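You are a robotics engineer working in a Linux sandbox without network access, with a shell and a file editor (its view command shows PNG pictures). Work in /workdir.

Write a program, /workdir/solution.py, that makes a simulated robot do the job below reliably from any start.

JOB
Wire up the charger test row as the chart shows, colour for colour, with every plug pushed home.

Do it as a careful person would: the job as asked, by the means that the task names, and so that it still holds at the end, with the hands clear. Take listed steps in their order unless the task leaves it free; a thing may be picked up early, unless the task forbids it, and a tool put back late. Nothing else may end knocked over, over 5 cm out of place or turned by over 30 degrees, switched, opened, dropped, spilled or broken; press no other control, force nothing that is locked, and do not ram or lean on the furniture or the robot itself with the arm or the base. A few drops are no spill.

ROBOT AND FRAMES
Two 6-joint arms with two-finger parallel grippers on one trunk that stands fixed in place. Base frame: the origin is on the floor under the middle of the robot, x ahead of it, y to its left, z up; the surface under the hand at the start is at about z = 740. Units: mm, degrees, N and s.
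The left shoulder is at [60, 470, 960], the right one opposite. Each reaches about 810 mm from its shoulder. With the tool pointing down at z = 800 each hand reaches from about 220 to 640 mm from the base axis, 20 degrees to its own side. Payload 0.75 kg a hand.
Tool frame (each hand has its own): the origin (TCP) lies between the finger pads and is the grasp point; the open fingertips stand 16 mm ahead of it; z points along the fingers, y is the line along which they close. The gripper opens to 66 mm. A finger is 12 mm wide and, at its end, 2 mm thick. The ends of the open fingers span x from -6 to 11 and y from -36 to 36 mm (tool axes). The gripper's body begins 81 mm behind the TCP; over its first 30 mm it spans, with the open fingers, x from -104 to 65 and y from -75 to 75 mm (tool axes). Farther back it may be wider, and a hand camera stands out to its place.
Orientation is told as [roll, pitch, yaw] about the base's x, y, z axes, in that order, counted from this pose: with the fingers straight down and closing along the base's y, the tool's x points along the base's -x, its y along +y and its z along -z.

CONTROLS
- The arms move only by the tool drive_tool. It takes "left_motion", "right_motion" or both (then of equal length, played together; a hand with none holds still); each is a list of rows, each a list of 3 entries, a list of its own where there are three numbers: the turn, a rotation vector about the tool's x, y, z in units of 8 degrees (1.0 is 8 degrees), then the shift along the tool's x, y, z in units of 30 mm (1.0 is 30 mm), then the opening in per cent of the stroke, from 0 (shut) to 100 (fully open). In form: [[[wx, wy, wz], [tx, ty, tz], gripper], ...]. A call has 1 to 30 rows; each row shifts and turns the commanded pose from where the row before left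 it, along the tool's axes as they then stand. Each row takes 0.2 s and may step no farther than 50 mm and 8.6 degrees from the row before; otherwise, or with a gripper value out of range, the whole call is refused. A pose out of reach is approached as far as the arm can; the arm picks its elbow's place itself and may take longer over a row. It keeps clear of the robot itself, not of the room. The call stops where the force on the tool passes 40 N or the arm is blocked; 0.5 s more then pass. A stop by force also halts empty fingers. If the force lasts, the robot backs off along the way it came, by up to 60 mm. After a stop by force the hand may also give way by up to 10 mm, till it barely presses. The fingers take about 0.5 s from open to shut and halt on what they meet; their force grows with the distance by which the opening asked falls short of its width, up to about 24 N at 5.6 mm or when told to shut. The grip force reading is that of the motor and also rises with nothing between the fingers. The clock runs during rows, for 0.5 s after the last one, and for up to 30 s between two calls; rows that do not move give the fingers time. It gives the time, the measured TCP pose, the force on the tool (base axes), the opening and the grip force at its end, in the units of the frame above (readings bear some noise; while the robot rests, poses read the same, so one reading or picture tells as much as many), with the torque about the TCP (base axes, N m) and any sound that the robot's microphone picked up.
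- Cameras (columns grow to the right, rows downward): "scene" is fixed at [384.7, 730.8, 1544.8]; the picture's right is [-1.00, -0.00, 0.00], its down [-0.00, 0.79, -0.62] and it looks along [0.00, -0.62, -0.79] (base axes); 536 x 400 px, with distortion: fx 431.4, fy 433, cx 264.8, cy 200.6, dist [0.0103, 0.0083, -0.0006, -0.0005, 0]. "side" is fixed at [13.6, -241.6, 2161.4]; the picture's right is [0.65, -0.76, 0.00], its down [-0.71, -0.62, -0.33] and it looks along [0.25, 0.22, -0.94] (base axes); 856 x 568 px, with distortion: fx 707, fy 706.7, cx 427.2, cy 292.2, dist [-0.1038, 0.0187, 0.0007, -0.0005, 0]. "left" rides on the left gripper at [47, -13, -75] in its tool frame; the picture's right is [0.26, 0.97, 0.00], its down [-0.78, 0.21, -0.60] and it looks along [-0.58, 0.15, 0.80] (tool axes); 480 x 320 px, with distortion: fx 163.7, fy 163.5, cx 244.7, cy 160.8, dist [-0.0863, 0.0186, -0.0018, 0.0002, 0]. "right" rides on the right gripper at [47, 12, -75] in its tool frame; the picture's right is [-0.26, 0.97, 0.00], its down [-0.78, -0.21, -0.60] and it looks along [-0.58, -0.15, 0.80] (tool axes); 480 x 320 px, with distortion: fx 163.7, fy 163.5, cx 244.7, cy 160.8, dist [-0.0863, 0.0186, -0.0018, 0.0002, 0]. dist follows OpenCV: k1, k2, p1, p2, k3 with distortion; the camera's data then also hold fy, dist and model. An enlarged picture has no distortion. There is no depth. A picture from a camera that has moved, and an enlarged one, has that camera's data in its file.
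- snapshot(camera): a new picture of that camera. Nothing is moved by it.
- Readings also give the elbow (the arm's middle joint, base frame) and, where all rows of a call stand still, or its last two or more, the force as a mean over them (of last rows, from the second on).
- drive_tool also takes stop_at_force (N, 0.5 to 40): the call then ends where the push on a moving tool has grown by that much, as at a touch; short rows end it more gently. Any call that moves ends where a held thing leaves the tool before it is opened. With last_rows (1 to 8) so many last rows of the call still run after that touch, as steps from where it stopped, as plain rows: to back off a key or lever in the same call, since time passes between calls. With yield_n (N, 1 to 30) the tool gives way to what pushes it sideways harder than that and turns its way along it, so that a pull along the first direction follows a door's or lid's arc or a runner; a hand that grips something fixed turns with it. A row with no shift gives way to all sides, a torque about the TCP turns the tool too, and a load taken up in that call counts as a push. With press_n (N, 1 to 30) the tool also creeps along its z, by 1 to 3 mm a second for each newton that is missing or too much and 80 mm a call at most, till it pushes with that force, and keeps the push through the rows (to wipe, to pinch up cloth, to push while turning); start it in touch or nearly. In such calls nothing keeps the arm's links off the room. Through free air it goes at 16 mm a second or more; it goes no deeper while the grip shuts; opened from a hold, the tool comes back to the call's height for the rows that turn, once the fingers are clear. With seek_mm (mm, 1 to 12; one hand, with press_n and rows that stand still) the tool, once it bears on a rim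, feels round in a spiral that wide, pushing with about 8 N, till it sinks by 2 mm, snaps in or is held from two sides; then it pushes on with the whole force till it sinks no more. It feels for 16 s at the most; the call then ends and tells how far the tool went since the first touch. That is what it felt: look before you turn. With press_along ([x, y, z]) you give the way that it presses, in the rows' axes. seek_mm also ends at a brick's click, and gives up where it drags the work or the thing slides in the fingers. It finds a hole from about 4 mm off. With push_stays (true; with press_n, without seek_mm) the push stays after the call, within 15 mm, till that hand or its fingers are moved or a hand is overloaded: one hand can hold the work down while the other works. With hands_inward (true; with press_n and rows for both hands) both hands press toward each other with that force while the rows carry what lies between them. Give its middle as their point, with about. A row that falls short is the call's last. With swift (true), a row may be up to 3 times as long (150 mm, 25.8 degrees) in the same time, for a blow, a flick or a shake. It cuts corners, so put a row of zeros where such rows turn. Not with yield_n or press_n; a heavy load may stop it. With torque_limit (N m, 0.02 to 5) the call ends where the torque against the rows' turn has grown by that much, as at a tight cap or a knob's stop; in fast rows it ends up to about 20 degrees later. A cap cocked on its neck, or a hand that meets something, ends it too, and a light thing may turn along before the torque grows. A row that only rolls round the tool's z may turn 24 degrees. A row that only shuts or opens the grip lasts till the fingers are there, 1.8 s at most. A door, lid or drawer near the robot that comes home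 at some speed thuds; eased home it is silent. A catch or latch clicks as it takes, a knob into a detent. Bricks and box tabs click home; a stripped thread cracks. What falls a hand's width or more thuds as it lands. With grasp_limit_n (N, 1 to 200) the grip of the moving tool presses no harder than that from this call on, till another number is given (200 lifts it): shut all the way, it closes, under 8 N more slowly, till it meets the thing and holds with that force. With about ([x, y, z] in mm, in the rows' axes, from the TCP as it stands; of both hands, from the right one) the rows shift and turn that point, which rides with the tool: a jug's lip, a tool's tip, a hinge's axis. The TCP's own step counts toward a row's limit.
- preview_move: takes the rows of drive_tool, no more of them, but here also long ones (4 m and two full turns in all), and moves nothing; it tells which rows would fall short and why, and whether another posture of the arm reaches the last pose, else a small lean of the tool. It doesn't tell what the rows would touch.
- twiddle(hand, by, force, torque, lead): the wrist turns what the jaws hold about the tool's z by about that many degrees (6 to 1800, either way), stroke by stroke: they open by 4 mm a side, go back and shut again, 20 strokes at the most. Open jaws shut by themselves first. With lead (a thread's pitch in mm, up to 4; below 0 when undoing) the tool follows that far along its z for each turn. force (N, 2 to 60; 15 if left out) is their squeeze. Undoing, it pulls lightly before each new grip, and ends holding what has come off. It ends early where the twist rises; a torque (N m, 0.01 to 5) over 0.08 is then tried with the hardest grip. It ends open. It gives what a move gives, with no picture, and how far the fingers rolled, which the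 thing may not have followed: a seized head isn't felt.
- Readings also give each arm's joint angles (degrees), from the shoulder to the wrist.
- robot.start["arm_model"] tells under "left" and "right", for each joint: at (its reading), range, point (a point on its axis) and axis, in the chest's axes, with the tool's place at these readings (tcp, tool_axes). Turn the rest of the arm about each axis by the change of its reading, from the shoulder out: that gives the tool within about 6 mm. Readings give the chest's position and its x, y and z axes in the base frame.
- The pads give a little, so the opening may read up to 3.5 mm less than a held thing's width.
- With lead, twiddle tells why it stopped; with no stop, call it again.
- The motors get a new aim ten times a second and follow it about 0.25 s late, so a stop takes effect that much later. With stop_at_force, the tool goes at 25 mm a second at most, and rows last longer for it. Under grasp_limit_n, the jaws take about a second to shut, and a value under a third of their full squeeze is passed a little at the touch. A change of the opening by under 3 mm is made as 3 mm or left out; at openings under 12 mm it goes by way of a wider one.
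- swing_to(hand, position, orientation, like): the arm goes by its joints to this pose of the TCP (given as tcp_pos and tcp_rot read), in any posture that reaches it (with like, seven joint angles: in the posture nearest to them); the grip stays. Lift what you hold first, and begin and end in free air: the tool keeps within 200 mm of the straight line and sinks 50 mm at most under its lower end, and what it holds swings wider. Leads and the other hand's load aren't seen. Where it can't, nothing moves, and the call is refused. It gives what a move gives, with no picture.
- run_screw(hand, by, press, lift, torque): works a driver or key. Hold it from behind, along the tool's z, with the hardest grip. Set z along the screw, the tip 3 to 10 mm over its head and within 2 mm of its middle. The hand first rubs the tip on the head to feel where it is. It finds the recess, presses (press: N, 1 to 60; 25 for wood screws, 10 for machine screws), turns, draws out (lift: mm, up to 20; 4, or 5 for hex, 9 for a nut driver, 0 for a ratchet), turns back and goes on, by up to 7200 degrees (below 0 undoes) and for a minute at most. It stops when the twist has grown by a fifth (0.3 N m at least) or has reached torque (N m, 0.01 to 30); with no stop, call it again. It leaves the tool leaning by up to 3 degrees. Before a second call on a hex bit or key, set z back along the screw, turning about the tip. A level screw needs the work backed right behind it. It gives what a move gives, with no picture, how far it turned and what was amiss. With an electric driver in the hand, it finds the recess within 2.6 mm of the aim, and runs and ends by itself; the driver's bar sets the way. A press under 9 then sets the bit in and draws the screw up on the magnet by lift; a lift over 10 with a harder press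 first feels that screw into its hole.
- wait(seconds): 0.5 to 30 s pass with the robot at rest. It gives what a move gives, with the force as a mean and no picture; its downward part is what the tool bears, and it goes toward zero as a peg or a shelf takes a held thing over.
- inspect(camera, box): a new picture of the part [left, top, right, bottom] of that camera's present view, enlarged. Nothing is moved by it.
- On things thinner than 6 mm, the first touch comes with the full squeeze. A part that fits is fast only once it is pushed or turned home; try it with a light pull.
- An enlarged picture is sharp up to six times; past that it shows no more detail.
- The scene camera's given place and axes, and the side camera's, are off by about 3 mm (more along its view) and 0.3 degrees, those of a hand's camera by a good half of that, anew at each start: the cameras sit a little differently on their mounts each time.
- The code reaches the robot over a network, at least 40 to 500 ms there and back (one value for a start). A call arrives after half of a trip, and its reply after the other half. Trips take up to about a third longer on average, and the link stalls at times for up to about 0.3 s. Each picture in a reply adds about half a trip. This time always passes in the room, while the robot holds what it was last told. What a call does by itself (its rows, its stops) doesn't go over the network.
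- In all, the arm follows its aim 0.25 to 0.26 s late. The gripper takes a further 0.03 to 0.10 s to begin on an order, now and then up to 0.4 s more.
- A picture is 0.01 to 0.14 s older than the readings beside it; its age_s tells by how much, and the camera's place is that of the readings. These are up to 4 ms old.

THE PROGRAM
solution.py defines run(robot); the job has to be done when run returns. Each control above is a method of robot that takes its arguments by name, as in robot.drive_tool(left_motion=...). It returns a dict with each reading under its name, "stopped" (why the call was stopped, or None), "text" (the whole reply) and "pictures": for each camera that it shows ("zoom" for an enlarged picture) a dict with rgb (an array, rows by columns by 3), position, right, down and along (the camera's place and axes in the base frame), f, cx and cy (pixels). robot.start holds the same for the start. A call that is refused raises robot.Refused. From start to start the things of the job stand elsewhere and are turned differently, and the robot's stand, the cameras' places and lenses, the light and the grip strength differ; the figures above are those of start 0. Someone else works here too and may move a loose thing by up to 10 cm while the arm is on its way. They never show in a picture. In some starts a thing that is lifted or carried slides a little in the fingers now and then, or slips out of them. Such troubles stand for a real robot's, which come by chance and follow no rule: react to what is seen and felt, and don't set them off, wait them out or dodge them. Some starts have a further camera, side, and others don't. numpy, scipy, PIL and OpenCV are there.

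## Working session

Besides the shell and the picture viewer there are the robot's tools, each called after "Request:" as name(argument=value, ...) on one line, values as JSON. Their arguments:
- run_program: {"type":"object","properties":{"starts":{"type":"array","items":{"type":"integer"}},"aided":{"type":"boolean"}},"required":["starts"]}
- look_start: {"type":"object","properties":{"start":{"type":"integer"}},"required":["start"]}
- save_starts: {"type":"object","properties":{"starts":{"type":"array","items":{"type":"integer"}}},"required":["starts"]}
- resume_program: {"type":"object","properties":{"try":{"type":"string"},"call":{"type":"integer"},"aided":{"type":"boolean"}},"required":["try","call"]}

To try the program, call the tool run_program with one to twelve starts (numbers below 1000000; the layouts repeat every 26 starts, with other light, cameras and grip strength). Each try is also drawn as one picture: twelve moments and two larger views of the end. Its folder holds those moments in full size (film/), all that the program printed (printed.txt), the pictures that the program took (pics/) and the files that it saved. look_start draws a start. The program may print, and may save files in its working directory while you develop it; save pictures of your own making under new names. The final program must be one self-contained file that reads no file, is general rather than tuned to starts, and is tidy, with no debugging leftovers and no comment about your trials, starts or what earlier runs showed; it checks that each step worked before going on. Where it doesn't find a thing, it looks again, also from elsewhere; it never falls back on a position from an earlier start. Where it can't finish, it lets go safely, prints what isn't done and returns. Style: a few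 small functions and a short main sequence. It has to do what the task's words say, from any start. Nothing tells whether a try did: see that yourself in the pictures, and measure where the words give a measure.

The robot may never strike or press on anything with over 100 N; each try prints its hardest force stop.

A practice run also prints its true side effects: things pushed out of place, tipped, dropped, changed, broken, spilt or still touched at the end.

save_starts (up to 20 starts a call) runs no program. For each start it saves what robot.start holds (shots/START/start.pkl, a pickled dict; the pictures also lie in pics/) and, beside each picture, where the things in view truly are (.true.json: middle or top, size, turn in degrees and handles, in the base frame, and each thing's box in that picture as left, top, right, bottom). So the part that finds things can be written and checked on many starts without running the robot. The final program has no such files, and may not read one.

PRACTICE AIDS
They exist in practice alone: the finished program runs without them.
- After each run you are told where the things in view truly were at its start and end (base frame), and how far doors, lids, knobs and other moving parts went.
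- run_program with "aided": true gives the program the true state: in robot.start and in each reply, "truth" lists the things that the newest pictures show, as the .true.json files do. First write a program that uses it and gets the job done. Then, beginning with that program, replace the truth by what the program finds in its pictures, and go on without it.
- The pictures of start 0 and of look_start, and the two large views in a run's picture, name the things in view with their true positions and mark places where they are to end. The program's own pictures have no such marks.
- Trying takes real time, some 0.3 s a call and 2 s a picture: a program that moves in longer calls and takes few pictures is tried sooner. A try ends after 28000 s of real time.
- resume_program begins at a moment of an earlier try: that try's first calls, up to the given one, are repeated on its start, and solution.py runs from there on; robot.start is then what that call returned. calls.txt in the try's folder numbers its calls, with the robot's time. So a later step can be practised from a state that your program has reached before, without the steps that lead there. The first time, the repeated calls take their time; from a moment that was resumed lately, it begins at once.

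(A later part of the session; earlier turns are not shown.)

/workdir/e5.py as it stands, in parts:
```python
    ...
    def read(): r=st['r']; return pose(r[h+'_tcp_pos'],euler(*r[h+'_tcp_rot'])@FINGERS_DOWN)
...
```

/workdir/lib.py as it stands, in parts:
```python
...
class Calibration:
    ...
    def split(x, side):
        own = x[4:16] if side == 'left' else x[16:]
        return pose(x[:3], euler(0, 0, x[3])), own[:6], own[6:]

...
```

```bash
cd /workdir && cat w.sh v.sh; grep -n "STOP" runs/031_start8/o.txt | cut -c1-220; grep -c STOP runs/031*/o.txt; cat dbg.py | head -80
```

```text
#!/bin/bash
# only the steps that are not a plain direct insertion
./v.sh $1 400 | grep -E '\||LOST|END' | sed -E "s/ \('HOIST', '([LR])', '([^']*)'\)/ H\1\2/; s/ None#/#/" | sed 's/None None inf None/NONE/; s/SETBACK outer/SB/; s/another lead has come up with the plug/SNAG/; s/something is under the fingers/UNDER/; s/the fingers have not[a-z ]*/MISS/; s/ (\([0-9]*\), \(-\?[0-9]*\)) r/ r/; s/STOP force/F/g; s/lay down/lay/; s/insert \([LR]\) [0-9]/ins \1/; s/stage \([LR]\) [0-9]/stg \1/; s/ tw -\?[0-9]$//; s/ cl 0 0//; s/ r -\?[0-4]\([ |]\)/\1/; s/tug [a-z]* /tug /' | grep -vE "${3:-ins [LR]( cl [0-9] [0-9])?\|HOME$}" | cut -c1-${2:-170}
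#!/bin/bash
grep -E 'JOB|HOME|SETBACK|SHORT|END|plan|tug|settle|STOP|lay down|HEARD.*(pop|thud)|LOST|FAILED|RESEATED|no tug' $1/o.txt | sed -E 's/\(0.0, (-?[0-9]+)[^)]*\)/\1/; s/ t ([0-9]+)\.[0-9]* call [0-9]*/ t\1/; s/  */ /g; s/settle.*twist ([-0-9]*).*/settle \1/; s/STOP (left|right) .*(force|leav|left the|block).*/STOP \2/; s/SETBACK (outer )?stopped.*//; s/ 6\. *\] \[ *0\. 0\. / /; s/HEARD //; s/plan //; s/clutter/cl/; s/ lies/ r/; s/(pop|thud) (left|right).*/\U\1/' | cut -c1-110 | awk '{printf "%s%s", (/^(JOB|LOST|END)/?"\n":" |"), $0}' | sed -E 's/\[ /[/g; s/ \]/]/g; s/([0-9])\.[0-9]*/\1/g; s/(HOME|RESEATED) [a-z]* -?[0-9]*/\1/; s/^JOB //; s/ try /#/; s/\| /|/g; s/ \|/|/g; s/ [0-9]+\] \[-?[0-9]+ -?[0-9]+ / /g; s/left/L/g; s/right/R/g; s/ twist/ tw/' | cut -c1-${2:-260}; echo
75:STOP right stopped in row 2 (right hand): the force on the tool passed its limit at 40 N (the readings are from after the stop); the commanded pose is now the measured one [ -24.29 -219.51   44.87]
514:STOP right stopped in row 1 (right hand): the force on the tool passed its limit at 40 N (the readings are from after the stop); the commanded pose is now the measured one [-27.71  95.38  50.82]
1010:STOP left stopped in row 2 (left hand): the force on the tool passed its limit at 40 N (the readings are from after the stop); the commanded pose is now the measured one [-21.76 141.11  50.93]
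1032:STOP right stopped in row 1 (right hand): the force on the tool passed its limit at 40 N (the readings are from after the stop); the commanded pose is now the measured one [-230.69 -343.68   20.89]
1045:STOP right stopped in row 1 (right hand): the force on the tool passed its limit at 40 N (the readings are from after the stop); the commanded pose is now the measured one [-232.76 -345.5    21.07]
1086:STOP right stopped in row 1 (right hand): the force on the tool passed its limit at 40 N (the readings are from after the stop); the commanded pose is now the measured one [-145.82 -336.56   20.77]
runs/031_start10/o.txt:3
runs/031_start12/o.txt:4
runs/031_start14/o.txt:1
runs/031_start16/o.txt:15
runs/031_start18/o.txt:11
runs/031_start19/o.txt:2
runs/031_start4/o.txt:2
runs/031_start8/o.txt:6


import pickle, time, sys
np.set_printoptions(precision=2, suppress=True, linewidth=200)
LOG=open('o.txt','w'); NPIC=[0]; T0=time.time()
def log(*a): print(*a,file=LOG,flush=True)
def rpyof(T): return Rotation.from_matrix(T[:3,:3]).as_euler('xyz',degrees=True).round(1)
def pp(T): return f'{T[:3,3].round(1)} {rpyof(T)}'
def brief(a): return [l for l in a.reply['text'].split('\n') if not l.startswith(('left','right','chest','time'))]
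def overlay(view,items,k=1):
    im=np.clip(view.rgb[:,:,::-1],0,255).astype(np.uint8).copy()
    im=cv2.resize(im,None,fx=k,fy=k,interpolation=cv2.INTER_CUBIC)
    cs,_=cv2.findContours(cv2.resize((view.clear>0).astype(np.uint8),None,fx=k,fy=k,interpolation=0),cv2.RETR_LIST,cv2.CHAIN_APPROX_NONE); cv2.drawContours(im,cs,-1,(255,255,0),1)
    for eye,outline,col in items:
        local,uv,*_=lay_out(view,eye,outline)
        for u,z in zip(uv,local[:,2]):
            if z>20 and abs(u).max()<3000: cv2.circle(im,tuple(np.round((u+.5)*k-.5).astype(int)),1,col,-1)
    return im
def show(view,name,row=False,plug=None):
    it=[(view.pose,row_outline,(0,255,0))] if row else []
    if plug: it.append((inverse(plug[1]),partial(plug_outline,colour=plug[0]),(255,0,255)))
    NPIC[0]+=1; cv2.imwrite(f'd{NPIC[0]:03d}_{name}.jpg',overlay(view,it)); log(f'    [d{NPIC[0]:03d}]')
def mapimage(b):
    pal=np.array([TONES[c][::-1] for c in LEADS]+[TONES['wood'][::-1]*0.7],np.uint8); im=pal[b.cells.astype(int)].copy(); im[b.stale&(b.cells==BARE)]=(70,95,105); im[~b.open]=(40,60,70)
    for c in LEADS:
        for p in b.plugs(c):
            u=[tuple(int(v) for v in ((b.CORNER-q)[1::-1]/b.CELL)) for q in (p[:3,3],apply(p,35*X))]; cv2.arrowedLine(im,*u,(255,0,255),1,tipLength=0.3)
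    return im
def showmap(cell):
    NPIC[0]+=1; cv2.imwrite(f'd{NPIC[0]:03d}_map.png',mapimage(cell.bench)); log(f'    [d{NPIC[0]:03d}] map',{c:len(cell.bench.plugs(c)) for c in LEADS})
def final_pictures(robot,cell):
    showmap(cell)
    for c in ('side','scene'):
        p=robot.start['pictures'].get(c)
        if p is None: continue
        V=View(p); u=V.pixels(apply(inverse(V.told)@cell.row,corners((-200,-400,0),(20,400,70)))); s=np.array(p['rgb'].shape[1::-1])
        box=np.r_[np.clip(u.min(0),0,s),np.clip(u.max(0),0,s)]
        cv2.imwrite(f'end_{c}.jpg',robot.inspect(camera=c,box=[int(x) for x in box])['pictures']['zoom']['rgb'][:,:,::-1])


REC={'views':[], 'drives':[], 'n':0}
def record(robot):
    for name in ('drive_tool','inspect','snapshot','wait','preview_move','swing_to'):
        def wrap(f):
            def g(*a,**k):
                REC['n']+=1
                return f(*a,**k)
            return g
        try: setattr(robot,name,wrap(getattr(robot,name)))
        except Exception as e: log('norec',name,e)
def rec_view(arm,view,tag):
    REC['views'].append(dict(n=REC['n'],side=arm.side,pose=view.pose,gains=view.gains,opening=arm.opening,camera=arm.camera,row=arm.errors[0],tag=tag,tool=arm.tool))
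def rec_drive(arm):
    r=arm.reply; s=arm.side
    REC['drives'].append((s,arm.chain.solve(arm.aim),arm.joints,r[s+'_ft_force'],r[s+'_moment'],r['time'],arm.opening))
def rec_save():
    pickle.dump(REC,open('rec.pkl','wb'))
def film(cell):
    NPIC[0]+=1; log(f'    [f{NPIC[0]:03d}]')
    cv2.imwrite(f'f{NPIC[0]:03d}.jpg', cell.arms[0].robot.snapshot(camera='scene')['pictures']['scene']['rgb'][:, :, ::-1])
```

```bash
cd /workdir && cat src/vision.py
```

```text
# ---------------------------------------------------------------- pictures

def sample(image, uv):
    flat = np.asarray(uv, np.float32).reshape(-1, uv.shape[-2], 2)
    values = cv2.remap(image, flat, None, cv2.INTER_LINEAR)
    return values.reshape(uv.shape[:-1] + image.shape[2:])


def tone_features(rgb):
    """Two log chromas and a down-weighted log brightness."""
    r, g, b = np.moveaxis(np.log(np.maximum(rgb, 0) + 12), -1, 0)
    return np.stack([r - g, b - g, 0.3 * (r + g + b) / 3], -1)


def tone_gaps(rgb, backdrop=()):
    """How far colours are from each lead's and, last, from the bare bench's or a backdrop's."""
    features = tone_features(rgb)
    gaps = [np.linalg.norm(features - tone_features(TONES[name]), axis=-1)
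            for name in (*LEADS, 'wood', 'shade', *backdrop)]
    return np.array(gaps[:len(LEADS)] + [np.min(gaps[len(LEADS):], axis=0)])


class View:
    """An undistorted picture, balanced on the bench's wood. pose is the camera's in the row's frame."""

    def __init__(self, picture, gains=1.0, balance=True):
        self.f, self.centre = picture['f'], np.array([picture['cx'], picture['cy']])
        axes = np.transpose([picture['right'], picture['down'], picture['along']])
        self.told = pose(picture['position'], Rotation.from_matrix(axes).as_matrix())
        self.pose = self.told
        rgb = cv2.GaussianBlur(np.asarray(picture['rgb'], np.float32), (0, 0), 0.6)
        self.gains = np.ones(3) * gains
        few = rgb[::4, ::4].reshape(-1, 3)
        for tolerance in (0.2, 0.08) if balance else ():
            gap = tone_features(few * self.gains) - tone_features(TONES['wood'])
            wood = (np.hypot(gap[:, 0], gap[:, 1]) < tolerance) & (abs(gap[:, 2]) < 0.18)
            if wood.mean() > 0.1:
                self.gains = TONES['wood'] / np.median(few[wood], axis=0)
        self.rgb = (rgb * self.gains).astype(np.float32)
        self.clear = np.zeros(rgb.shape[:2], np.float32)
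        self.clear[2:-2, 2:-2] = 1

    def pixels(self, points):
        """Where points given in the camera's axes show."""
        return self.f * points[..., :2] / np.maximum(points[..., 2:], 1) + self.centre

    def hide(self, points, margin=0):
        """Leave out the hull of points given in the camera's axes."""
        hull = cv2.convexHull(np.round(self.pixels(points)).astype(np.int32))
        cv2.fillConvexPoly(self.clear, hull, 0)
        if margin >= 1:
            cv2.polylines(self.clear, [hull], True, 0, int(2 * margin))

    def shows(self, uv):
        return sample(self.clear, uv) > 0.99

    def likeness(self, colour, backdrop):
        """For each pixel, 0 to 1: how much nearer it is to a lead's colour than to any other."""
        gaps = tone_gaps(self.rgb, backdrop)
        own, other = gaps[LEADS.index(colour)], np.delete(gaps, LEADS.index(colour), 0).min(0)
        return np.clip(0.5 + 1.5 * (other - own) / (other + own + 1e-6), 0, 1).astype(np.float32)


Fit = namedtuple('Fit', 'pose covariance found share merit')


def lay_out(view, eye, outline):
    """An outline as a camera at eye sees it: its points in the camera's axes, pixels and normals."""
    points, tangents, across, weights, steps = outline(eye[:3, 3])
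    local = apply(inverse(eye), points)
    uv = view.pixels(local)
    normals = unit(view.pixels(local + 0.1 * tangents @ eye[:3, :3]) - uv)[:, ::-1] * [1, -1]
    normals *= np.sign(((view.pixels(local + 0.1 * across @ eye[:3, :3]) - uv) * normals).sum(1))[:, None]
    return local, uv, normals, weights, steps


def edge_profiles(view, uv, normals, offsets, steps, likeness):
    """Edge strength along each normal: by the expected colour step, or by leaving a plug's colour."""
    def at(image, shift):
        return sample(image, uv[:, None] + (offsets + shift)[None, :, None] * normals[:, None])

    change = (at(view.rgb, 0.8) - at(view.rgb, -0.8)) / (0.5 * (at(view.rgb, 2.5) + at(view.rgb, -2.5)) + 15)
    if likeness is None:
        strength = (change * steps[:, None]).sum(2) / (steps ** 2).sum(1)[:, None]
        return strength * (at(view.clear, 2) * at(view.clear, -2) > 0.99)
    strength = np.linalg.norm(change, axis=2) * np.clip(at(likeness, -2.5) - 0.8 * at(likeness, 2.5), 0, 1)
    return strength * (at(view.clear, -2) > 0.99)


def strongest(profiles, offsets):
    i = np.clip(profiles.argmax(1), 1, len(offsets) - 2)
    a, b, c = (profiles[np.arange(len(i)), i + k] for k in (-1, 0, 1))
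    place = offsets[i] + (offsets[1] - offsets[0]) * np.clip((a - c) / np.minimum(2 * (a - 2 * b + c), -1e-9), -0.5, 0.5)
    return place, b * ((b >= a) & (b >= c) & (a > 0) & (c > 0))


def fit_edges(view, outline, guess, covariance, reaches, slack, likeness=None, start=None):
    """Move the camera's pose in a thing's frame until the thing's outline lies on the picture's edges.
    reaches are the search distances in pixels, slack is the model's error in mm."""
    eye, prior = guess if start is None else start, np.linalg.inv(covariance)
    for reach in reaches:
        local, uv, normals, weights, steps = lay_out(view, eye, outline)
        seen = (local[:, 2] > 20) & view.shows(uv - 2 * normals) if len(uv) else np.zeros(0, bool)
        if seen.sum() < 8:
            return Fit(guess, covariance, 0, 0.0, -np.inf)
        local, uv, normals, weights = local[seen], uv[seen], normals[seen], weights[seen]
        offsets = np.arange(-reach - 0.5, reach + 0.6, 0.5)
        profiles = edge_profiles(view, uv, normals, offsets, None if steps is None else steps[seen], likeness)
        gaps, strength = strongest(profiles * np.exp(-0.2 * (offsets / reach) ** 2), offsets)
        noise = np.hypot(0.5, slack * view.f / local[:, 2])
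        trust = weights * np.clip(strength / 0.2, 0, 1) ** 2 * (strength > 0.05) / noise ** 2
        sight = local / local[:, 2:]
        slope = np.c_[normals, -(normals * sight[:, :2]).sum(1)] * view.f / local[:, 2:]
        J = -np.c_[slope, np.cross(local, slope)]
        step, pull = np.zeros(6), prior @ between(eye, guess)
        for _ in range(6):
            w = trust / (1 + ((gaps - J @ step) / (reach / 4)) ** 2)
            information = J.T @ (J * w[:, None]) + prior
            step = np.linalg.solve(information, J.T @ (w * gaps) + pull)
        eye = moved(eye, step)
    good = (strength > 0.05) & (abs(gaps - J @ step) < 0.6 + noise / 2)
    support = np.clip(strength / 0.15, 0, 1) / (1 + ((gaps - J @ step) / (0.5 + noise / 2)) ** 2)
    return Fit(eye, np.linalg.inv(information), int(good.sum()), float(good.mean()), float((support - 0.3).sum()))


def swing_search(view, eye, span):
    """The camera's pose, turned by up to span degrees, that lays most of the row's edges on the picture's."""
    local, uv, normals, weights, steps = lay_out(view, eye, row_outline)
    near = (local[:, 2] > 20) & np.all(abs(uv - view.centre) < 2 * view.f, axis=1)
    if near.sum() < 20:
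        return eye
    local, normals, steps = local[near], normals[near], steps[near] / (steps[near] ** 2).sum(1)[:, None]
    grid = np.radians(np.linspace(-span, span, 2 * int(np.radians(span) * view.f / 2 + 1) + 1))
    turns = Rotation.from_rotvec(np.stack(np.meshgrid(grid, grid, grid[::2]), -1).reshape(-1, 3)).as_matrix()
    log = np.log(cv2.GaussianBlur(view.rgb, (0, 0), 1.0) + 15)
    clear = cv2.erode(view.clear, np.ones((5, 5)))[..., None]
    gradient = [cv2.Sobel(log, -1, *order) / 8 * clear for order in ((1, 0), (0, 1))]
    scores = []
    for chunk in np.array_split(turns, len(turns) // 500 + 1):
        gx, gy = ((sample(g, view.pixels(local @ chunk)) * steps).sum(2) for g in gradient)
        along, aside = gx * normals[:, 0] + gy * normals[:, 1], gx * normals[:, 1] - gy * normals[:, 0]
        scores.append(np.clip(along - abs(aside), -0.02, 0.1).sum(1))
    return eye @ pose(axes=turns[np.concatenate(scores).argmax()])


def carried(covariance, T):
    """The covariance of steps in a frame's axes, told for the frame that lies at T in it."""
    R, (x, y, z) = T[:3, :3].T, T[:3, 3]
    A = np.block([[R, R @ np.array([[0, z, -y], [-z, 0, x], [y, -x, 0]])], [np.zeros((3, 3)), R]])
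    return A @ covariance @ A.T


def fit_plug(view, colour, guesses, covariance, reach, backdrop=()):
    """The best pose of a plug in the camera's frame, refined from guesses that each come with a handicap.
    covariance is in the plug's axes, reach in mm."""
    likeness, fits = view.likeness(colour, backdrop), []
    for guess, handicap in guesses:
        pixels = max(3.0, reach * view.f / guess[2, 3])
        fit = fit_edges(view, partial(plug_outline, colour=colour), inverse(guess), carried(covariance, inverse(guess)),
                        np.r_[pixels, np.geomspace(pixels, 2.5, 6), 2.5], 0.15, likeness)
        step = between(guess, inverse(fit.pose))
        strayed = step @ np.linalg.solve(covariance, step) / 4
        fits.append(fit._replace(pose=inverse(fit.pose), merit=fit.merit - handicap - strayed))
    return max(fits, key=lambda fit: fit.merit)


def rides_on(view, plug, colour, other):
    """Whether another lead shows at a lifted plug, too thick to be lying on the bench and longer than a glint."""
    scale, half = view.f / plug[2, 3], half_size(colour) + [0, 4, 2]
    near = np.zeros(view.clear.shape, np.uint8)
    cv2.fillConvexPoly(near, cv2.convexHull(np.int32(view.pixels(apply(plug, corners(-half - 10 * X, half - 4 * X))))), 1)
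    mask = np.uint8((tone_gaps(view.rgb).argmin(0) == LEADS.index(other)) & (view.clear > 0))
    disc = cv2.getStructuringElement(cv2.MORPH_ELLIPSE, (max(1, int(1.6 * CORD * scale)),) * 2)
    count, parts = cv2.connectedComponents(cv2.morphologyEx(mask, cv2.MORPH_OPEN, disc))
    inside, outside = (np.bincount(parts[near == k], minlength=count)[1:] / scale ** 2 for k in (1, 0))
    log('  rides', other, inside, outside)  #D
    return inside[outside > 5].sum() > 30


def underside(plug, colour):
    """The height of the lowest point of a plug's body."""
    return plug[2, 3] - abs(plug[2, :3]) @ (half_size(colour) - 2) - 2


def resting_poses(plug, colour, eye):
    """The ways in which a plug may lie, rolled by its cord or propped up, that show at one place from an eye."""
    sight = (eye - plug[:3, 3]) / (eye - plug[:3, 3])[2]
    rolls = (0, 22, -22, 55, -55, 90) if colour in USB else (0, 18, -18, 45)
    for roll, (pitch, lift, back) in product(rolls, ((0, 0, 0), (0, 0, 6), (18, 1, 0), (-12, 3, 0), (5, 7, 0))):
        T = pose(plug[:3, 3] - back * plug[:3, 0], euler(roll, pitch, heading(plug)))
        yield pose((lift - underside(T, colour)) * sight) @ T, min(abs(roll), 30) / 15 + abs(pitch) / 12 + lift / 4


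def grid(corner, axes, size, cell):
    """Points of a level grid: rows run against x and columns against y from a corner, in these axes."""
    down, across = np.meshgrid(*((np.arange(int(s / cell)) + 0.5) * cell for s in size), indexing='ij')
    return corner - down[..., None] * axes[:, 0] - across[..., None] * axes[:, 1]


def colours_at(view, points, margin=0):
    """The colours of points, and which of them show at least margin pixels clear of the fingers."""
    local = apply(inverse(view.pose), points)
    uv = view.pixels(local)
    clear = view.clear.copy()
    clear[2:-2, 2:-2] = cv2.erode(clear[2:-2, 2:-2], np.ones((2 * margin + 1,) * 2))
    return sample(view.rgb, uv), (sample(clear, uv) > 0.99) & (local[..., 2] > 20)


def hidden(points, sight, row, obstacles):
    """Which points have the stand or an obstacle in their line of sight."""
    blocked = crosses(apply(row, points), sight @ row[:3, :3].T, STAND[0], STAND[1] + 4)
    near = points[:, 0] > -130
    for low, high in obstacles:
        blocked[near] |= crosses(points[near], sight[near], low - 1, high + 1)
    return blocked


def find_row(view, cell=2.5):
    """Match the boxes' pale tops and their print in a view whose pose is in the base frame."""
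    x, y = np.meshgrid(100 - np.arange(cell / 2, 110, cell), 390 - np.arange(cell / 2, 780, cell), indexing='ij')
    tops, ink = np.zeros((2,) + x.shape, np.float32)
    for low, high in BOXES:
        tops[(x > low[0]) & (x < high[0]) & (y > low[1]) & (y < high[1])] = 1
    for middle in STATIONS:
        ink[(abs(np.hypot(y - middle, x - 35) - 24) < 0.7 * cell) | ((abs(y - middle) < 7) & (abs(x - 35) < 12))] = 1
    for middle in (SUPPLY, METER):
        ink[(abs(y - middle) < 70) & ((abs(x - 61) < 14) | (abs(x - 21) < 7))] = 1
    best = (-1.0, None)
    for yaw in np.arange(-20, 20.1, 1.5):
        axes = euler(0, 0, yaw)
        corner = axes @ [850, 650, BENCH_HEIGHT + 79]
        rgb, seen = colours_at(view, grid(corner, axes, (550, 1300), cell))
        log = np.log(rgb + 8)
        pale = np.clip(log[..., 2] - log[..., 0], -0.45, -0.1) * seen - 0.45 * ~seen
        light = log.mean(2)
        dark = np.minimum(cv2.morphologyEx(light, cv2.MORPH_CLOSE, np.ones((7, 7))) - light, 0.6) * (pale > -0.3)
        score = sum(cv2.matchTemplate(np.float32(image), pattern, cv2.TM_CCOEFF_NORMED)
                    for image, pattern in ((pale, tops), (cv2.blur(np.float32(dark), (3, 3)), ink)))
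        _, peak, _, (j, i) = cv2.minMaxLoc(score)
        if peak > best[0]:
            best = (peak, pose(corner - axes @ [i * cell + 100, j * cell + 390, 79], axes))
    return best


BARE = len(LEADS)


def colour_mixes():
    """Labels and colours, relative to the wood's, of the leads in light, shade and glare, and of their blurred rims."""
    mixes = [(BARE, np.full(3, light)) for light in (0.6, 0.8, 1.0, 1.1)]
    for label, colour in enumerate(LEADS):
        tone = TONES[colour]
        for look in (tone, tone * (1 if colour == 'white' else 0.7), 0.75 * tone + 64):
            mixes += [(label if share > (0.7 if colour == 'black' else 0.4) else BARE, 1 + share * (look / TONES['wood'] - 1))
                      for share in (0.15, 0.33, 0.5, 0.65, 0.8, 1)]
    return (np.array(column) for column in zip(*mixes))


def lead_labels(rgb, seen):
    """Which lead, or BARE, each seen cell of a view from above shows."""
    ratio = rgb / TONES['wood']
    light = ratio.mean(2)
    wood = seen & (np.ptp(ratio, axis=2) < 0.2 * light) & (light > 0.45)
    light[~wood] = np.median(light[wood]) if wood.any() else 1
    level = cv2.medianBlur(np.uint8(np.minimum(100 * light, 255)), 21) / 100
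    labels, mixes = colour_mixes()
    dimmed = np.eye(3) - 0.7 / 3
    return labels[cKDTree(mixes @ dimmed).query(ratio[seen] / level[seen, None] @ dimmed)[1]]


class Bench:
    """A map of the bench top: the lead that each cell last showed, and whether it may have changed since."""
    CELL, CORNER = 1.5, np.array([120, 606, 6.0])
    POINTS = grid(CORNER, np.eye(3), (423, 1212), CELL)

    def __init__(self, row):
        x, y = self.POINTS[..., 0], self.POINTS[..., 1]
        self.open = ((x < -3) | (abs(y) > BOXES[0][1][1] + 3)) & (apply(row, self.POINTS)[..., 0] > STAND[1][0] - 14)
        self.cells = np.full(x.shape, BARE)
        self.stale = self.open.copy()
        self.mistaken = []

    def within(self, point, radius):
        return np.linalg.norm(self.POINTS[..., :2] - point[:2], axis=2) < radius

    def paint(self, view, row, obstacles):
        rgb, seen = colours_at(view, self.POINTS, int(view.f / 40))
        seen &= self.open
        sight = unit(view.pose[:3, 3] - self.POINTS[seen])
        seen[seen] = (sight[:, 2] > 0.6) & ~hidden(self.POINTS[seen], sight, row, obstacles)
        self.cells[seen] = lead_labels(rgb, seen)
        self.stale[seen] = False

    def disturb(self, colour, point):
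        """Note that a lead has been taken from a place, which may have moved anything."""
        self.cells[self.within(point, 45) & self.own(colour)] = BARE
        self.stale, self.mistaken = self.open.copy(), []

    def stalest(self, colour=None, reach=np.inf):
        """The place most worth a look: anywhere, or within some reach of a lead. None if all that is known."""
        stale = np.float32(cv2.morphologyEx(np.uint8(self.stale), cv2.MORPH_OPEN, np.ones((7, 7))))
        if colour:
            known = cv2.morphologyEx(np.uint8(self.own(colour)), cv2.MORPH_OPEN, np.ones((2, 2)))
            known[self.within(np.mean(CHART[colour], axis=0), 30) & np.isinf(reach)] = 1
            gaps = np.minimum(cv2.distanceTransform(1 - known, cv2.DIST_L2, 3), 1000) * self.CELL
            stale *= (gaps < reach) / (1 + (gaps / 40) ** 2)
        else:
            stale *= abs(self.POINTS[..., 1]) < 500
        worth = cv2.blur(stale, (161, 81)) * (stale > 0) * (1 if colour else 1 + self.POINTS[..., 1] / 700)
        return self.POINTS.reshape(-1, 3)[worth.argmax()] if worth.any() else None

    def shares(self, mask, places, xs, ys):
        """For each place (x, y, yaw), the mean of a mask over a lattice of points laid there."""
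        places = np.atleast_2d(places)
        lattice = np.array([complex(x, y) for x in xs for y in ys])
        at = (places[:, 0] + 1j * places[:, 1])[:, None] + np.exp(1j * np.radians(places[:, 2:])) * lattice
        uv = np.stack([self.CORNER[1] - at.imag, self.CORNER[0] - at.real], -1) / self.CELL - 0.5
        return sample(np.float32(mask), uv).mean(1)

    def own(self, colour):
        return self.cells == LEADS.index(colour)

    def foreign(self, colour):
        """The cells of other leads, without specks and rims."""
        others = np.uint8(~self.own(colour) & (self.cells != BARE))
        return cv2.morphologyEx(others, cv2.MORPH_OPEN, np.ones((2, 2)))

    def plugs(self, colour):
        """Poses of the patches of a colour that are shaped like a plug with its cord, the best first."""
        own, half = np.float32(self.own(colour)), half_size(colour)[1]
        mass, soft = (cv2.GaussianBlur(own, (0, 0), size / self.CELL) for size in (5, 1.2))
        cord, covered = cv2.dilate(own, np.ones((3, 3))), self.foreign(colour)
        inside = np.linspace(-11, 11, 6), np.array([-1, 0, 1]) * (half / 3 + 2.5)
        found = []
        for peak in self.POINTS[(mass > 0.5) & (mass == cv2.dilate(mass, np.ones((15, 15))))][:40]:
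            places = np.array(list(product(*(p + np.arange(-6, 7, 2) for p in peak[:2]), range(0, 360, 10))))
            body = self.shares(soft + 0.6 * covered, places, *inside)
            tail = self.shares(np.maximum(cord, 0.4 * covered), places, np.linspace(-36, -18, 7), [0])
            halo = self.shares(soft, places, (-32, -24, -8, 0, 8), (-half - 5, half + 5))
            nose = self.shares(soft, places, (27, 31, 35), (-6, -3, 0, 3, 6))
            scores = body + 0.4 * tail - 0.6 * halo - 0.9 * nose - 0.1 * self.shares(soft, places, (17, 20), (-6, 0, 6))
            found.append((scores.max(), lying(*places[scores.argmax()])))
        plugs = []
        for score, plug in sorted(found, key=lambda match: -match[0]):
            taken = [other[:3, 3] for other in plugs] + [place for name, place in self.mistaken if name == colour]
            if score > 0.95 and all(distance(plug[:3, 3], place) > 16 for place in taken):
                plugs.append(plug)
        self.scores = sorted((round(float(f[0]), 2) for f in found), reverse=True)  #D
        return plugs

    def share(self, mask, T, xs, ys):
        return self.shares(mask, (*T[:2, 3], heading(T)), xs, ys)[0]

    def clutter(self, colour, plug, along=0.0):
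        """The share of the fingers' way to a plug that other leads and its own cord take up."""
        xs, width = along + np.linspace(-8, 8, 9), half_size(colour)[1] + 10
        return (self.share(self.foreign(colour), plug, xs, np.linspace(-width, width, 23))
                + self.share(self.own(colour), plug, xs, (-width, 2 - width, width - 2, width)) / 4)

    def cover(self, colour, plug):
        """The share of a plug and its strain relief that other leads lie on."""
        ys = np.linspace(-1, 1, 9) * (half_size(colour)[1] - 1.5)
        return self.share(self.foreign(colour), plug, np.linspace(-20, 10, 16), ys)

    def neighbours(self, colour, plug):
        """The other leads that come close to a plug."""
        foreign, lattice = self.foreign(colour), (np.linspace(-34, 8, 22), np.linspace(-20, 20, 21))
        return [other for other in LEADS if self.share(foreign * self.own(other), plug, *lattice) > 0.008]

    def traced(self, colour):
        """The cells of a lead without specks."""
        _, labels, stats, _ = cv2.connectedComponentsWithStats(np.uint8(self.own(colour)))
        return self.own(colour) & (stats[labels, cv2.CC_STAT_AREA] > 50)

    def touches(self, colour, other):
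        return (cv2.dilate(np.uint8(self.traced(colour)), np.ones((5, 5))) & self.traced(other)).sum() > 3

    def cord_pieces(self, colour):
        """Poses of straight pieces of a lead's cord."""
        own, pieces = self.own(colour), []
        depth = cv2.distanceTransform(np.uint8(own), cv2.DIST_L2, 3)
        for point in self.POINTS[own & (depth == cv2.dilate(depth, np.ones((3, 3)))) & (depth < 3)]:
            if all(distance(point, other[:3, 3]) > 15 for other in pieces):
                places = [(*point[:2], yaw) for yaw in range(-90, 90, 6)]
                along = self.shares(depth, places, np.linspace(-14, 14, 15), [0])
                if self.shares(own, places[along.argmax()], np.linspace(-14, 14, 15), [0])[0] > 0.9:
                    pieces.append(lying(*places[along.argmax()], CORD))
        return pieces

    def lost_end(self, colour, start):
        """Where a lead whose plug can't be made out most likely ends: at a doubtful patch, or far from a start."""
        doubtful = [place for name, place in self.mistaken if name == colour]
        points = [piece[:3, 3] for piece in self.cord_pieces(colour)] + [np.array(CHART[colour][0])]
        return doubtful[0] if doubtful else max(points, key=lambda point: distance(point, start))
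```

```bash
cd /workdir && sed -n 1012,1100p runs/031_start8/o.txt | cut -c1-200 | grep -v "^    g"
```

```text
    p [27.  0.  0.] [12.52  1.04 -2.04] [-27.9   6.8   1.3] 10.8
HOME green (0.0, 139.5, 33.9)
  look [-207.75 -252.75    6.  ] right
    [d224]
  look [-195.75  114.75    6.  ] left
    [d225]
  look [-17.25 140.25   6.  ] left
    [d226]
JOB green (0.0, -292.0, 29.9) [-230.2 -355.2    6. ] [  0.   0. -90.] None try 0 t 1835.8 call 1096
  sight green [-231.1 -353.6    4.5] [ -0.9   0.7 -94.9] 51 1.0 merit 32.2 under -1.7
    [d227]
  plan insert right 0.58 (30, 0) lies -0.9 clutter 0 0
  sight green [-231.1 -353.5    5.9] [ -3.9   0.2 -95.3] 47 0.96 merit 28.5 under -0.4
    [d228]
    l [ 0.05 -0.93  7.98] [ 0.14  0.19 -0.06] [-5.4 -5.1  5.8]
    l [0.19 0.19 3.65] [-0.19  0.08 -0.15] [-6.7 -5.   5.5]
    l [0.36 0.92 2.52] [-0.85 -0.78 -0.81] [-9.1 -5.6 14. ]
    l [0.71 0.96 2.31] [-1.87 -2.01 -1.55] [-11.4  -3.7  22.1]
    l [0.83 0.95 2.3 ] [-2.29 -2.57 -2.63] [-13.   -4.5  29.6]
  lowered [1.1  1.04 2.2 ] [-0.6  -0.25  0.01]
STOP right stopped in row 1 (right hand): the force on the tool passed its limit at 40 N (the readings are from after the stop); the commanded pose is now the measured one [-230.69 -343.68   20.89]
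  SETBACK outer stopped in row 1 (right hand): the force on the tool passed its limit at 40 N (the readings are from after the stop); the commanded pose is now the measured one
JOB green (0.0, -292.0, 29.9) [-231.8 -354.8    6. ] [  0.   0. -90.] None try 1 t 1862.9 call 1113
  sight green [-232.2 -353.2    4.9] [ -0.3   0.7 -95.2] 51 1.0 merit 31.4 under -1.3
    [d229]
  plan insert right 0.56 (30, 0) lies -0.3 clutter 0 0
  sight green [-232.2 -353.8    5.8] [ -1.7  -0.2 -95.3] 49 1.0 merit 32.3 under -0.4
    [d230]
    l [ 0.35 -1.3   6.93] [0.12 0.4  0.23] [-8.  -5.3  4.4]
    l [-0.83 -1.22  2.69] [0.47 1.04 0.34] [-6.7 -5.7  9.4]
    l [-0.46 -1.21  2.57] [-0.    0.65 -0.39] [-10.5  -6.   21.8]
    l [-0.33 -0.95  2.38] [-0.07  0.89 -1.38] [-11.4  -8.   30. ]
  lowered [-0.34 -0.85  2.38] [0.5  0.9  0.37]
STOP right stopped in row 1 (right hand): the force on the tool passed its limit at 40 N (the readings are from after the stop); the commanded pose is now the measured one [-232.76 -345.5    21.07]
  SETBACK outer stopped in row 1 (right hand): the force on the tool passed its limit at 40 N (the readings are from after the stop); the commanded pose is now the measured one
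JOB green (0.0, -292.0, 29.9) [-231.8 -352.8    6. ] [  0.   0. -90.] None try 2 t 1881.6 call 1128
  sight green [-234.1 -353.2    4.6] [ -1.   -0.5 -95. ] 53 1.0 merit 31.6 under -1.6
    [d231]
  plan stage right 0.49 (20, 0) lies -1.0 clutter 0 0
  sight green [-234.  -352.9    5.6] [ -1.6  -0.  -95. ] 50 0.98 merit 32.5 under -0.5
    [d232]
    l [0.68 0.37 7.31] [-0.29 -0.37  0.05] [-8.8 -4.2  4.8]
    l [ 0.46 -0.15  2.85] [-0.48 -0.36  0.17] [-7.5 -4.9  4.6]
    l [ 0.76 -0.39  2.21] [-1.03 -0.76 -0.71] [-9.1 -7.8 18.9]
    l [ 0.92 -0.33  2.2 ] [-1.66 -1.07 -1.58] [-9.1 -6.7 24.5]
    l [ 1.02 -0.24  2.19] [-2.35 -1.23 -2.67] [-9.7 -8.6 30.9]
  lowered [ 1.   -0.16  2.08] [-0.66 -0.37  0.25]
  held green [-1.3  0.1 15.5] [179.7 -19.5 179.9] 21 0.95 merit 13.3 open 10.8 moved [ 0.58 -0.24  0.6   0.95 -0.86  0.5 ]
    [d233]
  lay down [-140.  -340.     7.5] [  0.   0. -30.] twist 0.3671106183302726
    l [-0.06 -0.74  7.4 ] [0.07 0.34 0.55] [-8.6 -3.5  4.8]
    l [0.21 0.03 2.81] [-0.19  0.27  0.66] [-8.6 -5.1  5.7]
    l [0.   0.11 0.16] [0.55 0.54 0.79] [-5.1 -3.4  5.5]
  lowered [0.   0.11 0.16] [0.55 0.54 0.79]
    [d234]
  look [-213.75  -18.75    6.  ] right
    [d235]
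  look [-50.25 147.75   6.  ] left
    [d236]
  look [-219.75 -305.25    6.  ] right
    [d237]
  look [-17.25 140.25   6.  ] left
    [d238]
JOB green (0.0, -292.0, 29.9) [-138.2 -346.2    6. ] [  0.   0. -40.] None try 3 t 1934.2 call 1162
  sight green [-138.9 -344.4    3.4] [ -0.    0.1 -45.3] 50 0.96 merit 31.7 under -2.6
    [d239]
  plan insert right 0.5 (30, 0) lies -0.0 clutter 0 0
  sight green [-139.4 -343.9    4.9] [ -3.1  -0.1 -45.7] 46 0.94 merit 28.4 under -1.3
    [d240]
    l [-2.12 -1.04  6.21] [0.28 0.29 0.43] [-8.  -5.8  5.1]
    l [-1.05 -0.73  2.27] [1.15 0.74 0.85] [-10.2  -3.9   8.8]
    l [-0.47 -0.57  1.97] [ 0.19 -0.24 -0.15] [-14.3  -6.3  15.7]
    l [-0.46 -0.61  1.97] [ 0.29 -0.16 -1.01] [-17.9  -5.9  21.9]
  lowered [-0.59 -0.44  2.07] [1.25 0.57 0.86]
STOP right stopped in row 1 (right hand): the force on the tool passed its limit at 40 N (the readings are from after the stop); the commanded pose is now the measured one [-145.82 -336.56   20.77]
  SETBACK outer stopped in row 1 (right hand): the force on the tool passed its limit at 40 N (the readings are from after the stop); the commanded pose is now the measured one
JOB green (0.0, -292.0, 29.9) [-138.2 -344.8    6. ] [  0.   0. -50.] None try 4 t 1959.7 call 1178
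  sight green [-138.9 -344.     3.9] [ -3.    1.1 -47.1] 51 1.0 merit 31.0 under -2.5
    [d241]
  plan insert right 0.61 (30, 0) lies -3.0 clutter 0 0
  sight green [-138.9 -343.7    5.3] [ -3.    0.5 -47.1] 48 0.98 merit 29.8 under -1.0
    [d242]
    l [-1.82 -1.41  6.38] [0.08 0.84 0.04] [-7.9 -3.5  6.4]
    l [0.19 0.66 2.23] [-0.33  0.48  0.29] [-5.9 -4.7  6.3]
    l [0.92 0.61 2.23] [-0.55  0.02 -0.66] [-9.2 -4.5 10.4]
    l [1.12 0.62 2.02] [-1.08 -0.3  -1.65] [-11.9  -2.2  17.5]
    l [1.09 0.68 2.01] [-1.58 -0.96 -2.44] [-10.9  -5.5  19.6]
    l [1.2  0.75 1.99] [-2.11 -1.82 -3.28] [-9.9 -4.4 22.1]
  lowered [1.11 0.92 2.1 ] [-0.53  0.26  0.24]
```

```bash
cd /workdir && cat > r1.py <<'E'
import pickle,sys,numpy as np
np.set_printoptions(precision=2,suppress=True,linewidth=200)
R=pickle.load(open(sys.argv[1]+'/rec.pkl','rb'))
t0,t1=map(float,sys.argv[2:4])
for s,aim,q,f,m,t,o in R['drives']:
    if t0<=t<=t1: print(round(t,1),s,'aim-q',aim-q,'q',q,'F',f,'M',m,o)
E
python3 r1.py runs/031_start8 1838 1865; grep -n "184[0-9]\.\|185[0-9]\." runs/031_start8/calls.txt | cut -c1-200 | head -20; grep "^row\|^cal" runs/031_start8/o.txt | cut -c1-150
```

```text
1839.6 left aim-q [ 0.09 -0.12  0.13 -0.67 -0.12  0.27] q [  6.5 -14.6 121.1   0.8  73.6   1.4] F [7.1, -1.4, -1.7] M [0.06, -0.4, 0.03] 65.6
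1843.9 right aim-q [ 0.37  0.85 -0.08  0.19 -0.21  0.37] q [ 37.4   7.9 135.7 -24.9  61.7 152.5] F [-4.0, -2.8, 5.3] M [-0.12, 0.19, -0.12] 5.2
1846.4 right aim-q [ 0.03  0.76  0.58  0.27 -0.35 -0.18] q [ 36.9  16.3 136.9 -26.9  49.7 162.7] F [2.1, 3.6, 5.3] M [-0.21, 0.15, -0.14] 5.2
1848.2 right aim-q [ 0.13  0.76  0.38  0.27 -0.13 -0.18] q [ 36.8  16.3 137.1 -26.9  49.5 162.7] F [3.0, 3.1, 4.6] M [-0.18, 0.19, -0.08] 23.2
1849.9 right aim-q [ 0.06  0.94 -0.48  0.43  0.09 -0.32] q [ 36.6  18.8 136.9 -26.9  49.1 162.8] F [-8.0, -4.9, 5.9] M [-0.02, -0.01, 0.09] 23.2
1851.2 right aim-q [ 0.19  0.9  -0.55  0.53  0.09 -0.42] q [ 36.8  21.9 135.7 -27.   49.1 162.9] F [-5.4, -5.1, 5.8] M [-0.11, 0.1, -0.11] 23.2
1852.5 right aim-q [ 0.29  0.93 -0.45  0.53  0.09 -0.42] q [ 36.9  23.2 135.  -27.   49.1 162.9] F [-6.7, -5.0, 5.5] M [-0.07, 0.06, -0.1] 23.2
1853.6 right aim-q [ 0.14  1.21 -0.36  0.43 -0.31 -0.12] q [ 37.   23.8 134.5 -26.9  49.5 162.6] F [-9.1, -5.6, 14.0] M [0.31, -0.03, 0.14] 23.5
1854.7 right aim-q [-0.23  1.47 -0.25  0.23 -0.91  0.18] q [ 37.   24.1 134.1 -26.7  50.1 162.3] F [-11.4, -3.7, 22.1] M [0.4, 0.09, 0.07] 23.8
1855.8 right aim-q [-0.23  1.85 -0.41  0.23 -0.91  0.28] q [ 37.   24.2 134.  -26.7  50.1 162.2] F [-13.0, -4.5, 29.6] M [0.48, 0.24, -0.03] 24.0
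1857.3 right aim-q [-0.05  0.76 -0.24  0.02 -1.21  0.38] q [ 37.   24.3 133.8 -26.5  50.4 162.1] F [-8.7, -3.0, 19.8] M [-0.11, 0.43, 0.07] 24.2
1859.3 right aim-q [-0.06  0.1  -0.03  0.21 -0.13 -0.5 ] q [ 37.1  24.2 133.9 -26.2  50.5 162.3] F [0.9, 0.5, 2.0] M [-0.22, 0.16, -0.12] 10.8
1861.0 right aim-q [-0.06  0.1  -0.03  0.31 -0.03 -0.4 ] q [ 37.1  24.2 133.9 -26.3  50.4 162.2] F [2.8, 1.6, 1.3] M [-0.25, 0.17, -0.08] 20.6
1862.9 right aim-q [ 0.34 -1.02 -0.48  0.01  0.22  0.18] q [ 38.1  13.9 132.7 -21.9  62.3 156.4] F [-2.2, -1.2, -9.4] M [0.22, -0.22, 0.09] 20.8
1864.1 right aim-q [-0.04 -1.15  0.37  0.02 -0.09 -0.42] q [ 38.1   9.8 135.4 -24.6  61.6 153.5] F [7.5, 6.3, -5.8] M [0.01, 0.02, -0.08] 5.6
1098:1098 1843.9 s drive_tool
1099:1099 1844.1 s inspect
1100:1100 1846.4 s drive_tool
1101:1101 1848.2 s drive_tool
1102:1102 1848.4 s inspect
1103:1103 1849.9 s drive_tool
1104:1104 1851.2 s drive_tool
1105:1105 1852.5 s drive_tool
1106:1106 1853.6 s drive_tool
1107:1107 1854.7 s drive_tool
1108:1108 1855.8 s drive_tool
1109:1109 1857.3 s drive_tool
1110:1110 1858.2 s drive_tool
1111:1111 1859.3 s drive_tool
row scene 1.0385702848434448 [524.9 -74.9 740. ] [ 0.   0.  -6.5]
cal left (141, 0.73) [-0.28 -0.24 -0.2   0.33  0.28  2.61] [525.1 -76.3 739.6] [ 0.   0.  -6.9]
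cal left (227, 0.66) [ 0.18  0.01 -0.15 -0.3  -0.17  4.38] [528.7 -76.9 739.6] [ 0.   0.  -6.4]
cal left (339, 0.71) [ 0.15  0.07  0.01 -0.06 -0.23  4.31] [527.9 -76.5 738.5] [ 0.   0.  -6.4]
cal left (161, 0.91) [ 0.16  0.09  0.02 -0.11 -0.23  4.32] [527.6 -75.8 738.5] [ 0.   0.  -6.4]
cal right (144, 0.9) [ 0.33 -0.25  0.04 -0.3  -1.3  -1.21] [531.2 -73.5 738.5] [ 0.  0. -6.]
cal right (252, 0.69) [ 0.57  0.07 -0.07 -1.05 -1.69 -0.66] [532.7 -73.2 738.2] [ 0.   0.  -5.8]
cal right (334, 0.69) [ 0.51  0.17 -0.11 -0.74 -1.77 -0.97] [533.  -72.9 737.7] [ 0.   0.  -5.8]
cal right (157, 0.96) [ 0.52  0.32 -0.11 -0.69 -1.86 -1.1 ] [533.6 -72.5 737.4] [ 0.   0.  -5.7]
```

```bash
cd /workdir && cat > r2.py <<'E'
import re,sys,glob,numpy as np
num=lambda s:[float(x) for x in re.findall(r'-?\d+\.?\d*(?:e-?\d+)?',s)]
seqs=[]
for d in sorted(glob.glob(sys.argv[1])):
    cur=[];ctx=''
    L=open(d+'/o.txt').read().split('\n')
    for i,l in enumerate(L):
        if l.startswith(('  plan','  lay down','  settle','  tug')): ctx=l.split()[0]+(l.split()[1] if 'plan' in l else '')
        if l.startswith('    l '): cur.append(num(l))
        if l.startswith('  lowered'):
            if cur: seqs.append((d[-7:],ctx,np.array(cur),num(l),L[i+1][:4]=='STOP'))
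            cur=[]
print(len(seqs))
n=0
for d,ctx,c,e,stop in seqs:
    rise=c[:,8]-c[0,8]
    if rise.max()>7 or stop:
        n+=1
        print(d,ctx,'STOP' if stop else '',' '.join(f'{z:.1f}/{r:.0f}' for z,r in zip(c[:,2],rise)))
print(n)
E
python3 r2.py 'runs/031*' | cut -c1-130 | head -120
```

```text
267
start10 planinsert  9.2/0 4.0/-0 2.1/2 2.0/6 1.9/9 2.0/14 1.9/14
start10 tug  9.9/0 5.1/3 4.0/3 3.9/12 3.9/16
start10 planinsert  11.8/0 5.6/-1 3.5/1 1.3/3 1.2/4 1.2/6 1.2/4 1.2/6 1.2/7 1.1/9
start10 planstage  2.9/0 -0.5/10
start10 planinsert  7.6/0 2.6/1 1.3/6 1.2/8
start10 planinsert  8.2/0 3.2/1 0.9/8
start10 planstage  4.9/0 2.1/8 2.1/15
start10 planinsert  7.4/0 2.4/2 1.5/10 1.4/16 1.3/16 1.3/21
start10 planstage  5.4/0 5.2/9 5.1/12
start10 planinsert  5.8/0 2.2/3 2.2/8 2.1/8 2.1/10 2.0/11
start12 planinsert  5.2/0 2.7/3 2.6/7 2.6/6 2.7/5 2.7/3
start12 planinsert  6.5/0 2.5/0 2.2/5 2.1/10 2.0/12 2.0/14
start12 planinsert  8.9/0 3.8/1 3.1/7 2.7/6 2.6/4 -0.0/0
start12 planstage  1.6/0 1.7/7
start12 tug  11.5/0 6.7/6 6.8/8
start12 planstage  7.5/0 4.3/1 3.4/6 3.3/10 3.3/12
start12 planinsert  5.5/0 3.1/2 3.1/4 3.0/5 3.1/8
start12 planinsert  3.9/0 4.0/11
start12 planstage  2.1/0 1.3/6 0.3/10
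start12 planinsert  4.5/0 4.2/14 4.1/18 4.2/21
start12 planinsert  9.0/0 4.8/-0 2.7/3 2.6/6 2.5/7 2.6/11 2.6/11
start12 planinsert  7.3/0 4.3/4 4.2/7 4.1/12 4.1/14
start12 planinsert  8.4/0 3.3/3 3.1/7 3.0/14 2.9/15
start14 planinsert  4.0/0 1.7/4 1.6/7 1.6/7 1.5/8 1.4/12 1.4/11 1.4/12
start14 planinsert  12.2/0 6.3/-0 3.6/-0 1.9/1 1.9/4 1.9/6 1.8/7 1.8/6 1.8/7
start14 planinsert  5.1/0 1.7/2 1.6/7 1.6/10 1.6/8 1.6/10 1.5/12 1.6/16
start14 planstage  11.6/0 4.3/-1 2.2/2 1.9/3 1.8/4 1.5/6 0.8/9
start14 planinsert  7.0/0 2.0/1 1.6/9 1.5/9 1.5/11 1.4/14 1.5/13 1.5/14
start16 lay  5.2/0 1.7/2 1.5/8
start16 tug  14.7/0 6.9/1 3.9/0 2.5/5 2.4/8 2.4/11 2.4/15
start16 tug  13.3/0 6.3/-1 3.3/4 3.3/12 3.5/19
start16 planstage  8.5/0 3.4/0 2.4/11 2.4/16 2.3/23
start16 planinsert STOP 7.6/0 2.9/-0 0.9/9
start16 planinsert STOP 6.7/0 3.2/0 0.9/11
start16 planstage  7.2/0 3.4/3 1.0/9
start16 planinsert STOP 5.0/0 1.3/4 1.2/9 1.0/13
start16 tug  10.6/0 3.9/1 3.8/14 3.9/18
start18 planinsert  3.9/0 1.5/3 1.4/6 1.4/8 1.4/8 1.5/6 1.5/8 1.5/9
start18 planinsert  10.0/0 5.3/3 2.2/3 2.0/10 1.9/13 1.9/12 1.8/16
start18 planinsert  2.3/0 1.8/7 1.8/9 1.8/12 1.9/13 1.9/14
start18 planinsert  12.1/0 6.3/1 3.7/1 1.5/3 1.4/6 1.4/10 1.4/9 1.3/12 1.3/13 1.2/14
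start18 planstage  8.4/0 3.5/-1 2.8/6 2.8/11 2.7/17 2.7/20
start18 planinsert  7.6/0 3.2/1 2.6/13 2.6/18 2.6/20
start18 planinsert  9.1/0 2.9/-1 1.8/3 1.7/5 1.7/7 1.7/8 1.7/10
start18 planstage  11.1/0 5.4/-0 2.6/-2 1.6/7 1.6/13 1.5/16
start18 planinsert  1.4/0 1.4/6 1.5/6 1.5/6 1.5/7 1.5/9 1.5/9
start18 planinsert  8.8/0 4.7/-1 2.2/0 1.3/4 1.3/7 1.3/7 1.2/9 1.2/9 1.4/12
start19 planinsert STOP 1.3/0 1.2/3
start19 planstage  6.9/0 2.2/0 1.5/6 1.4/6 1.6/9 1.5/11 1.5/15
start19 planstage  7.9/0 6.8/6 6.5/6 6.1/8
start19 tug  10.7/0 5.7/6 5.6/10 5.6/13
start19 tug  16.3/0 8.3/-2 4.8/5 4.8/6 4.8/7 4.8/10
start19 lay  4.4/0 4.4/4 4.2/5 4.1/7
start19 tug  10.2/0 5.5/2 5.3/9 5.4/7 5.4/10
start19 planstage  8.4/0 4.0/1 2.7/7 2.6/8 2.4/12 2.3/18
start19 planinsert  8.6/0 3.8/-0 3.5/10 3.2/20
start19 planstage  10.0/0 4.6/1 2.6/5 2.4/10 2.3/14 2.1/17 2.1/20
start19 lay  7.5/0 2.6/-0 2.6/3 2.5/4 2.3/6 2.4/8
start19 planinsert  3.3/0 3.0/12
start19 planinsert  4.5/0 2.2/6 2.1/11 2.1/10 2.0/12 2.0/15
_start4 planinsert  7.6/0 3.9/2 1.3/1 1.3/6 1.3/8 1.3/9 1.2/9
_start4 planinsert  9.4/0 4.5/0 2.6/4 2.5/7 2.5/8 2.2/11 2.2/12
_start8 planinsert  12.2/0 6.4/-0 2.3/-0 2.0/2 1.6/4 1.6/7 1.6/8 1.5/10
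_start8 lay  11.2/0 6.1/2 4.9/3 4.5/3 2.5/4 2.7/8 2.6/10 2.4/12
_start8 tug  12.2/0 4.6/1 3.9/4 3.9/7 3.9/8
_start8 tug  10.9/0 4.0/3 3.7/7
_start8 tug  11.7/0 4.2/0 3.7/4 3.7/8 3.6/10
_start8 planinsert  8.1/0 2.6/0 2.6/4 2.5/7 2.5/9 2.4/13
_start8 planinsert STOP 8.0/0 3.6/-0 2.5/8 2.3/16 2.3/24
_start8 planinsert STOP 6.9/0 2.7/5 2.6/17 2.4/26
_start8 planstage  7.3/0 2.9/-0 2.2/14 2.2/20 2.2/26
_start8 planinsert STOP 6.2/0 2.3/4 2.0/11 2.0/17
_start8 planinsert  6.4/0 2.2/-0 2.2/4 2.0/11 2.0/13 2.0/16
_start8 planinsert  4.5/0 3.3/11 3.4/19
_start8 planinsert  7.8/0 3.2/1 2.8/6 2.8/13 2.7/15 2.7/16
75
```

```bash
cd /workdir && grep -n "held back" runs/031*/o.txt | cut -c1-120; grep -n SHORT runs/031*/o.txt | cut -c1-330 | head -20
```

```text
runs/031_start10/o.txt:1119:  SETBACK outer the hand is held back
runs/031_start12/o.txt:596:  SETBACK outer the hand is held back
runs/031_start12/o.txt:685:  SETBACK outer the hand is held back
runs/031_start12/o.txt:931:  SETBACK outer the hand is held back
runs/031_start16/o.txt:1455:  SETBACK outer the hand is held back
runs/031_start18/o.txt:992:  SETBACK the hand is held back
runs/031_start18/o.txt:1263:  SETBACK outer the hand is held back
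runs/031_start19/o.txt:843:  SETBACK outer the hand is held back
runs/031_start19/o.txt:1115:  SETBACK outer the hand is held back
runs/031_start4/o.txt:593:  SETBACK the hand is held back
runs/031_start4/o.txt:1042:  SETBACK outer the hand is held back
```

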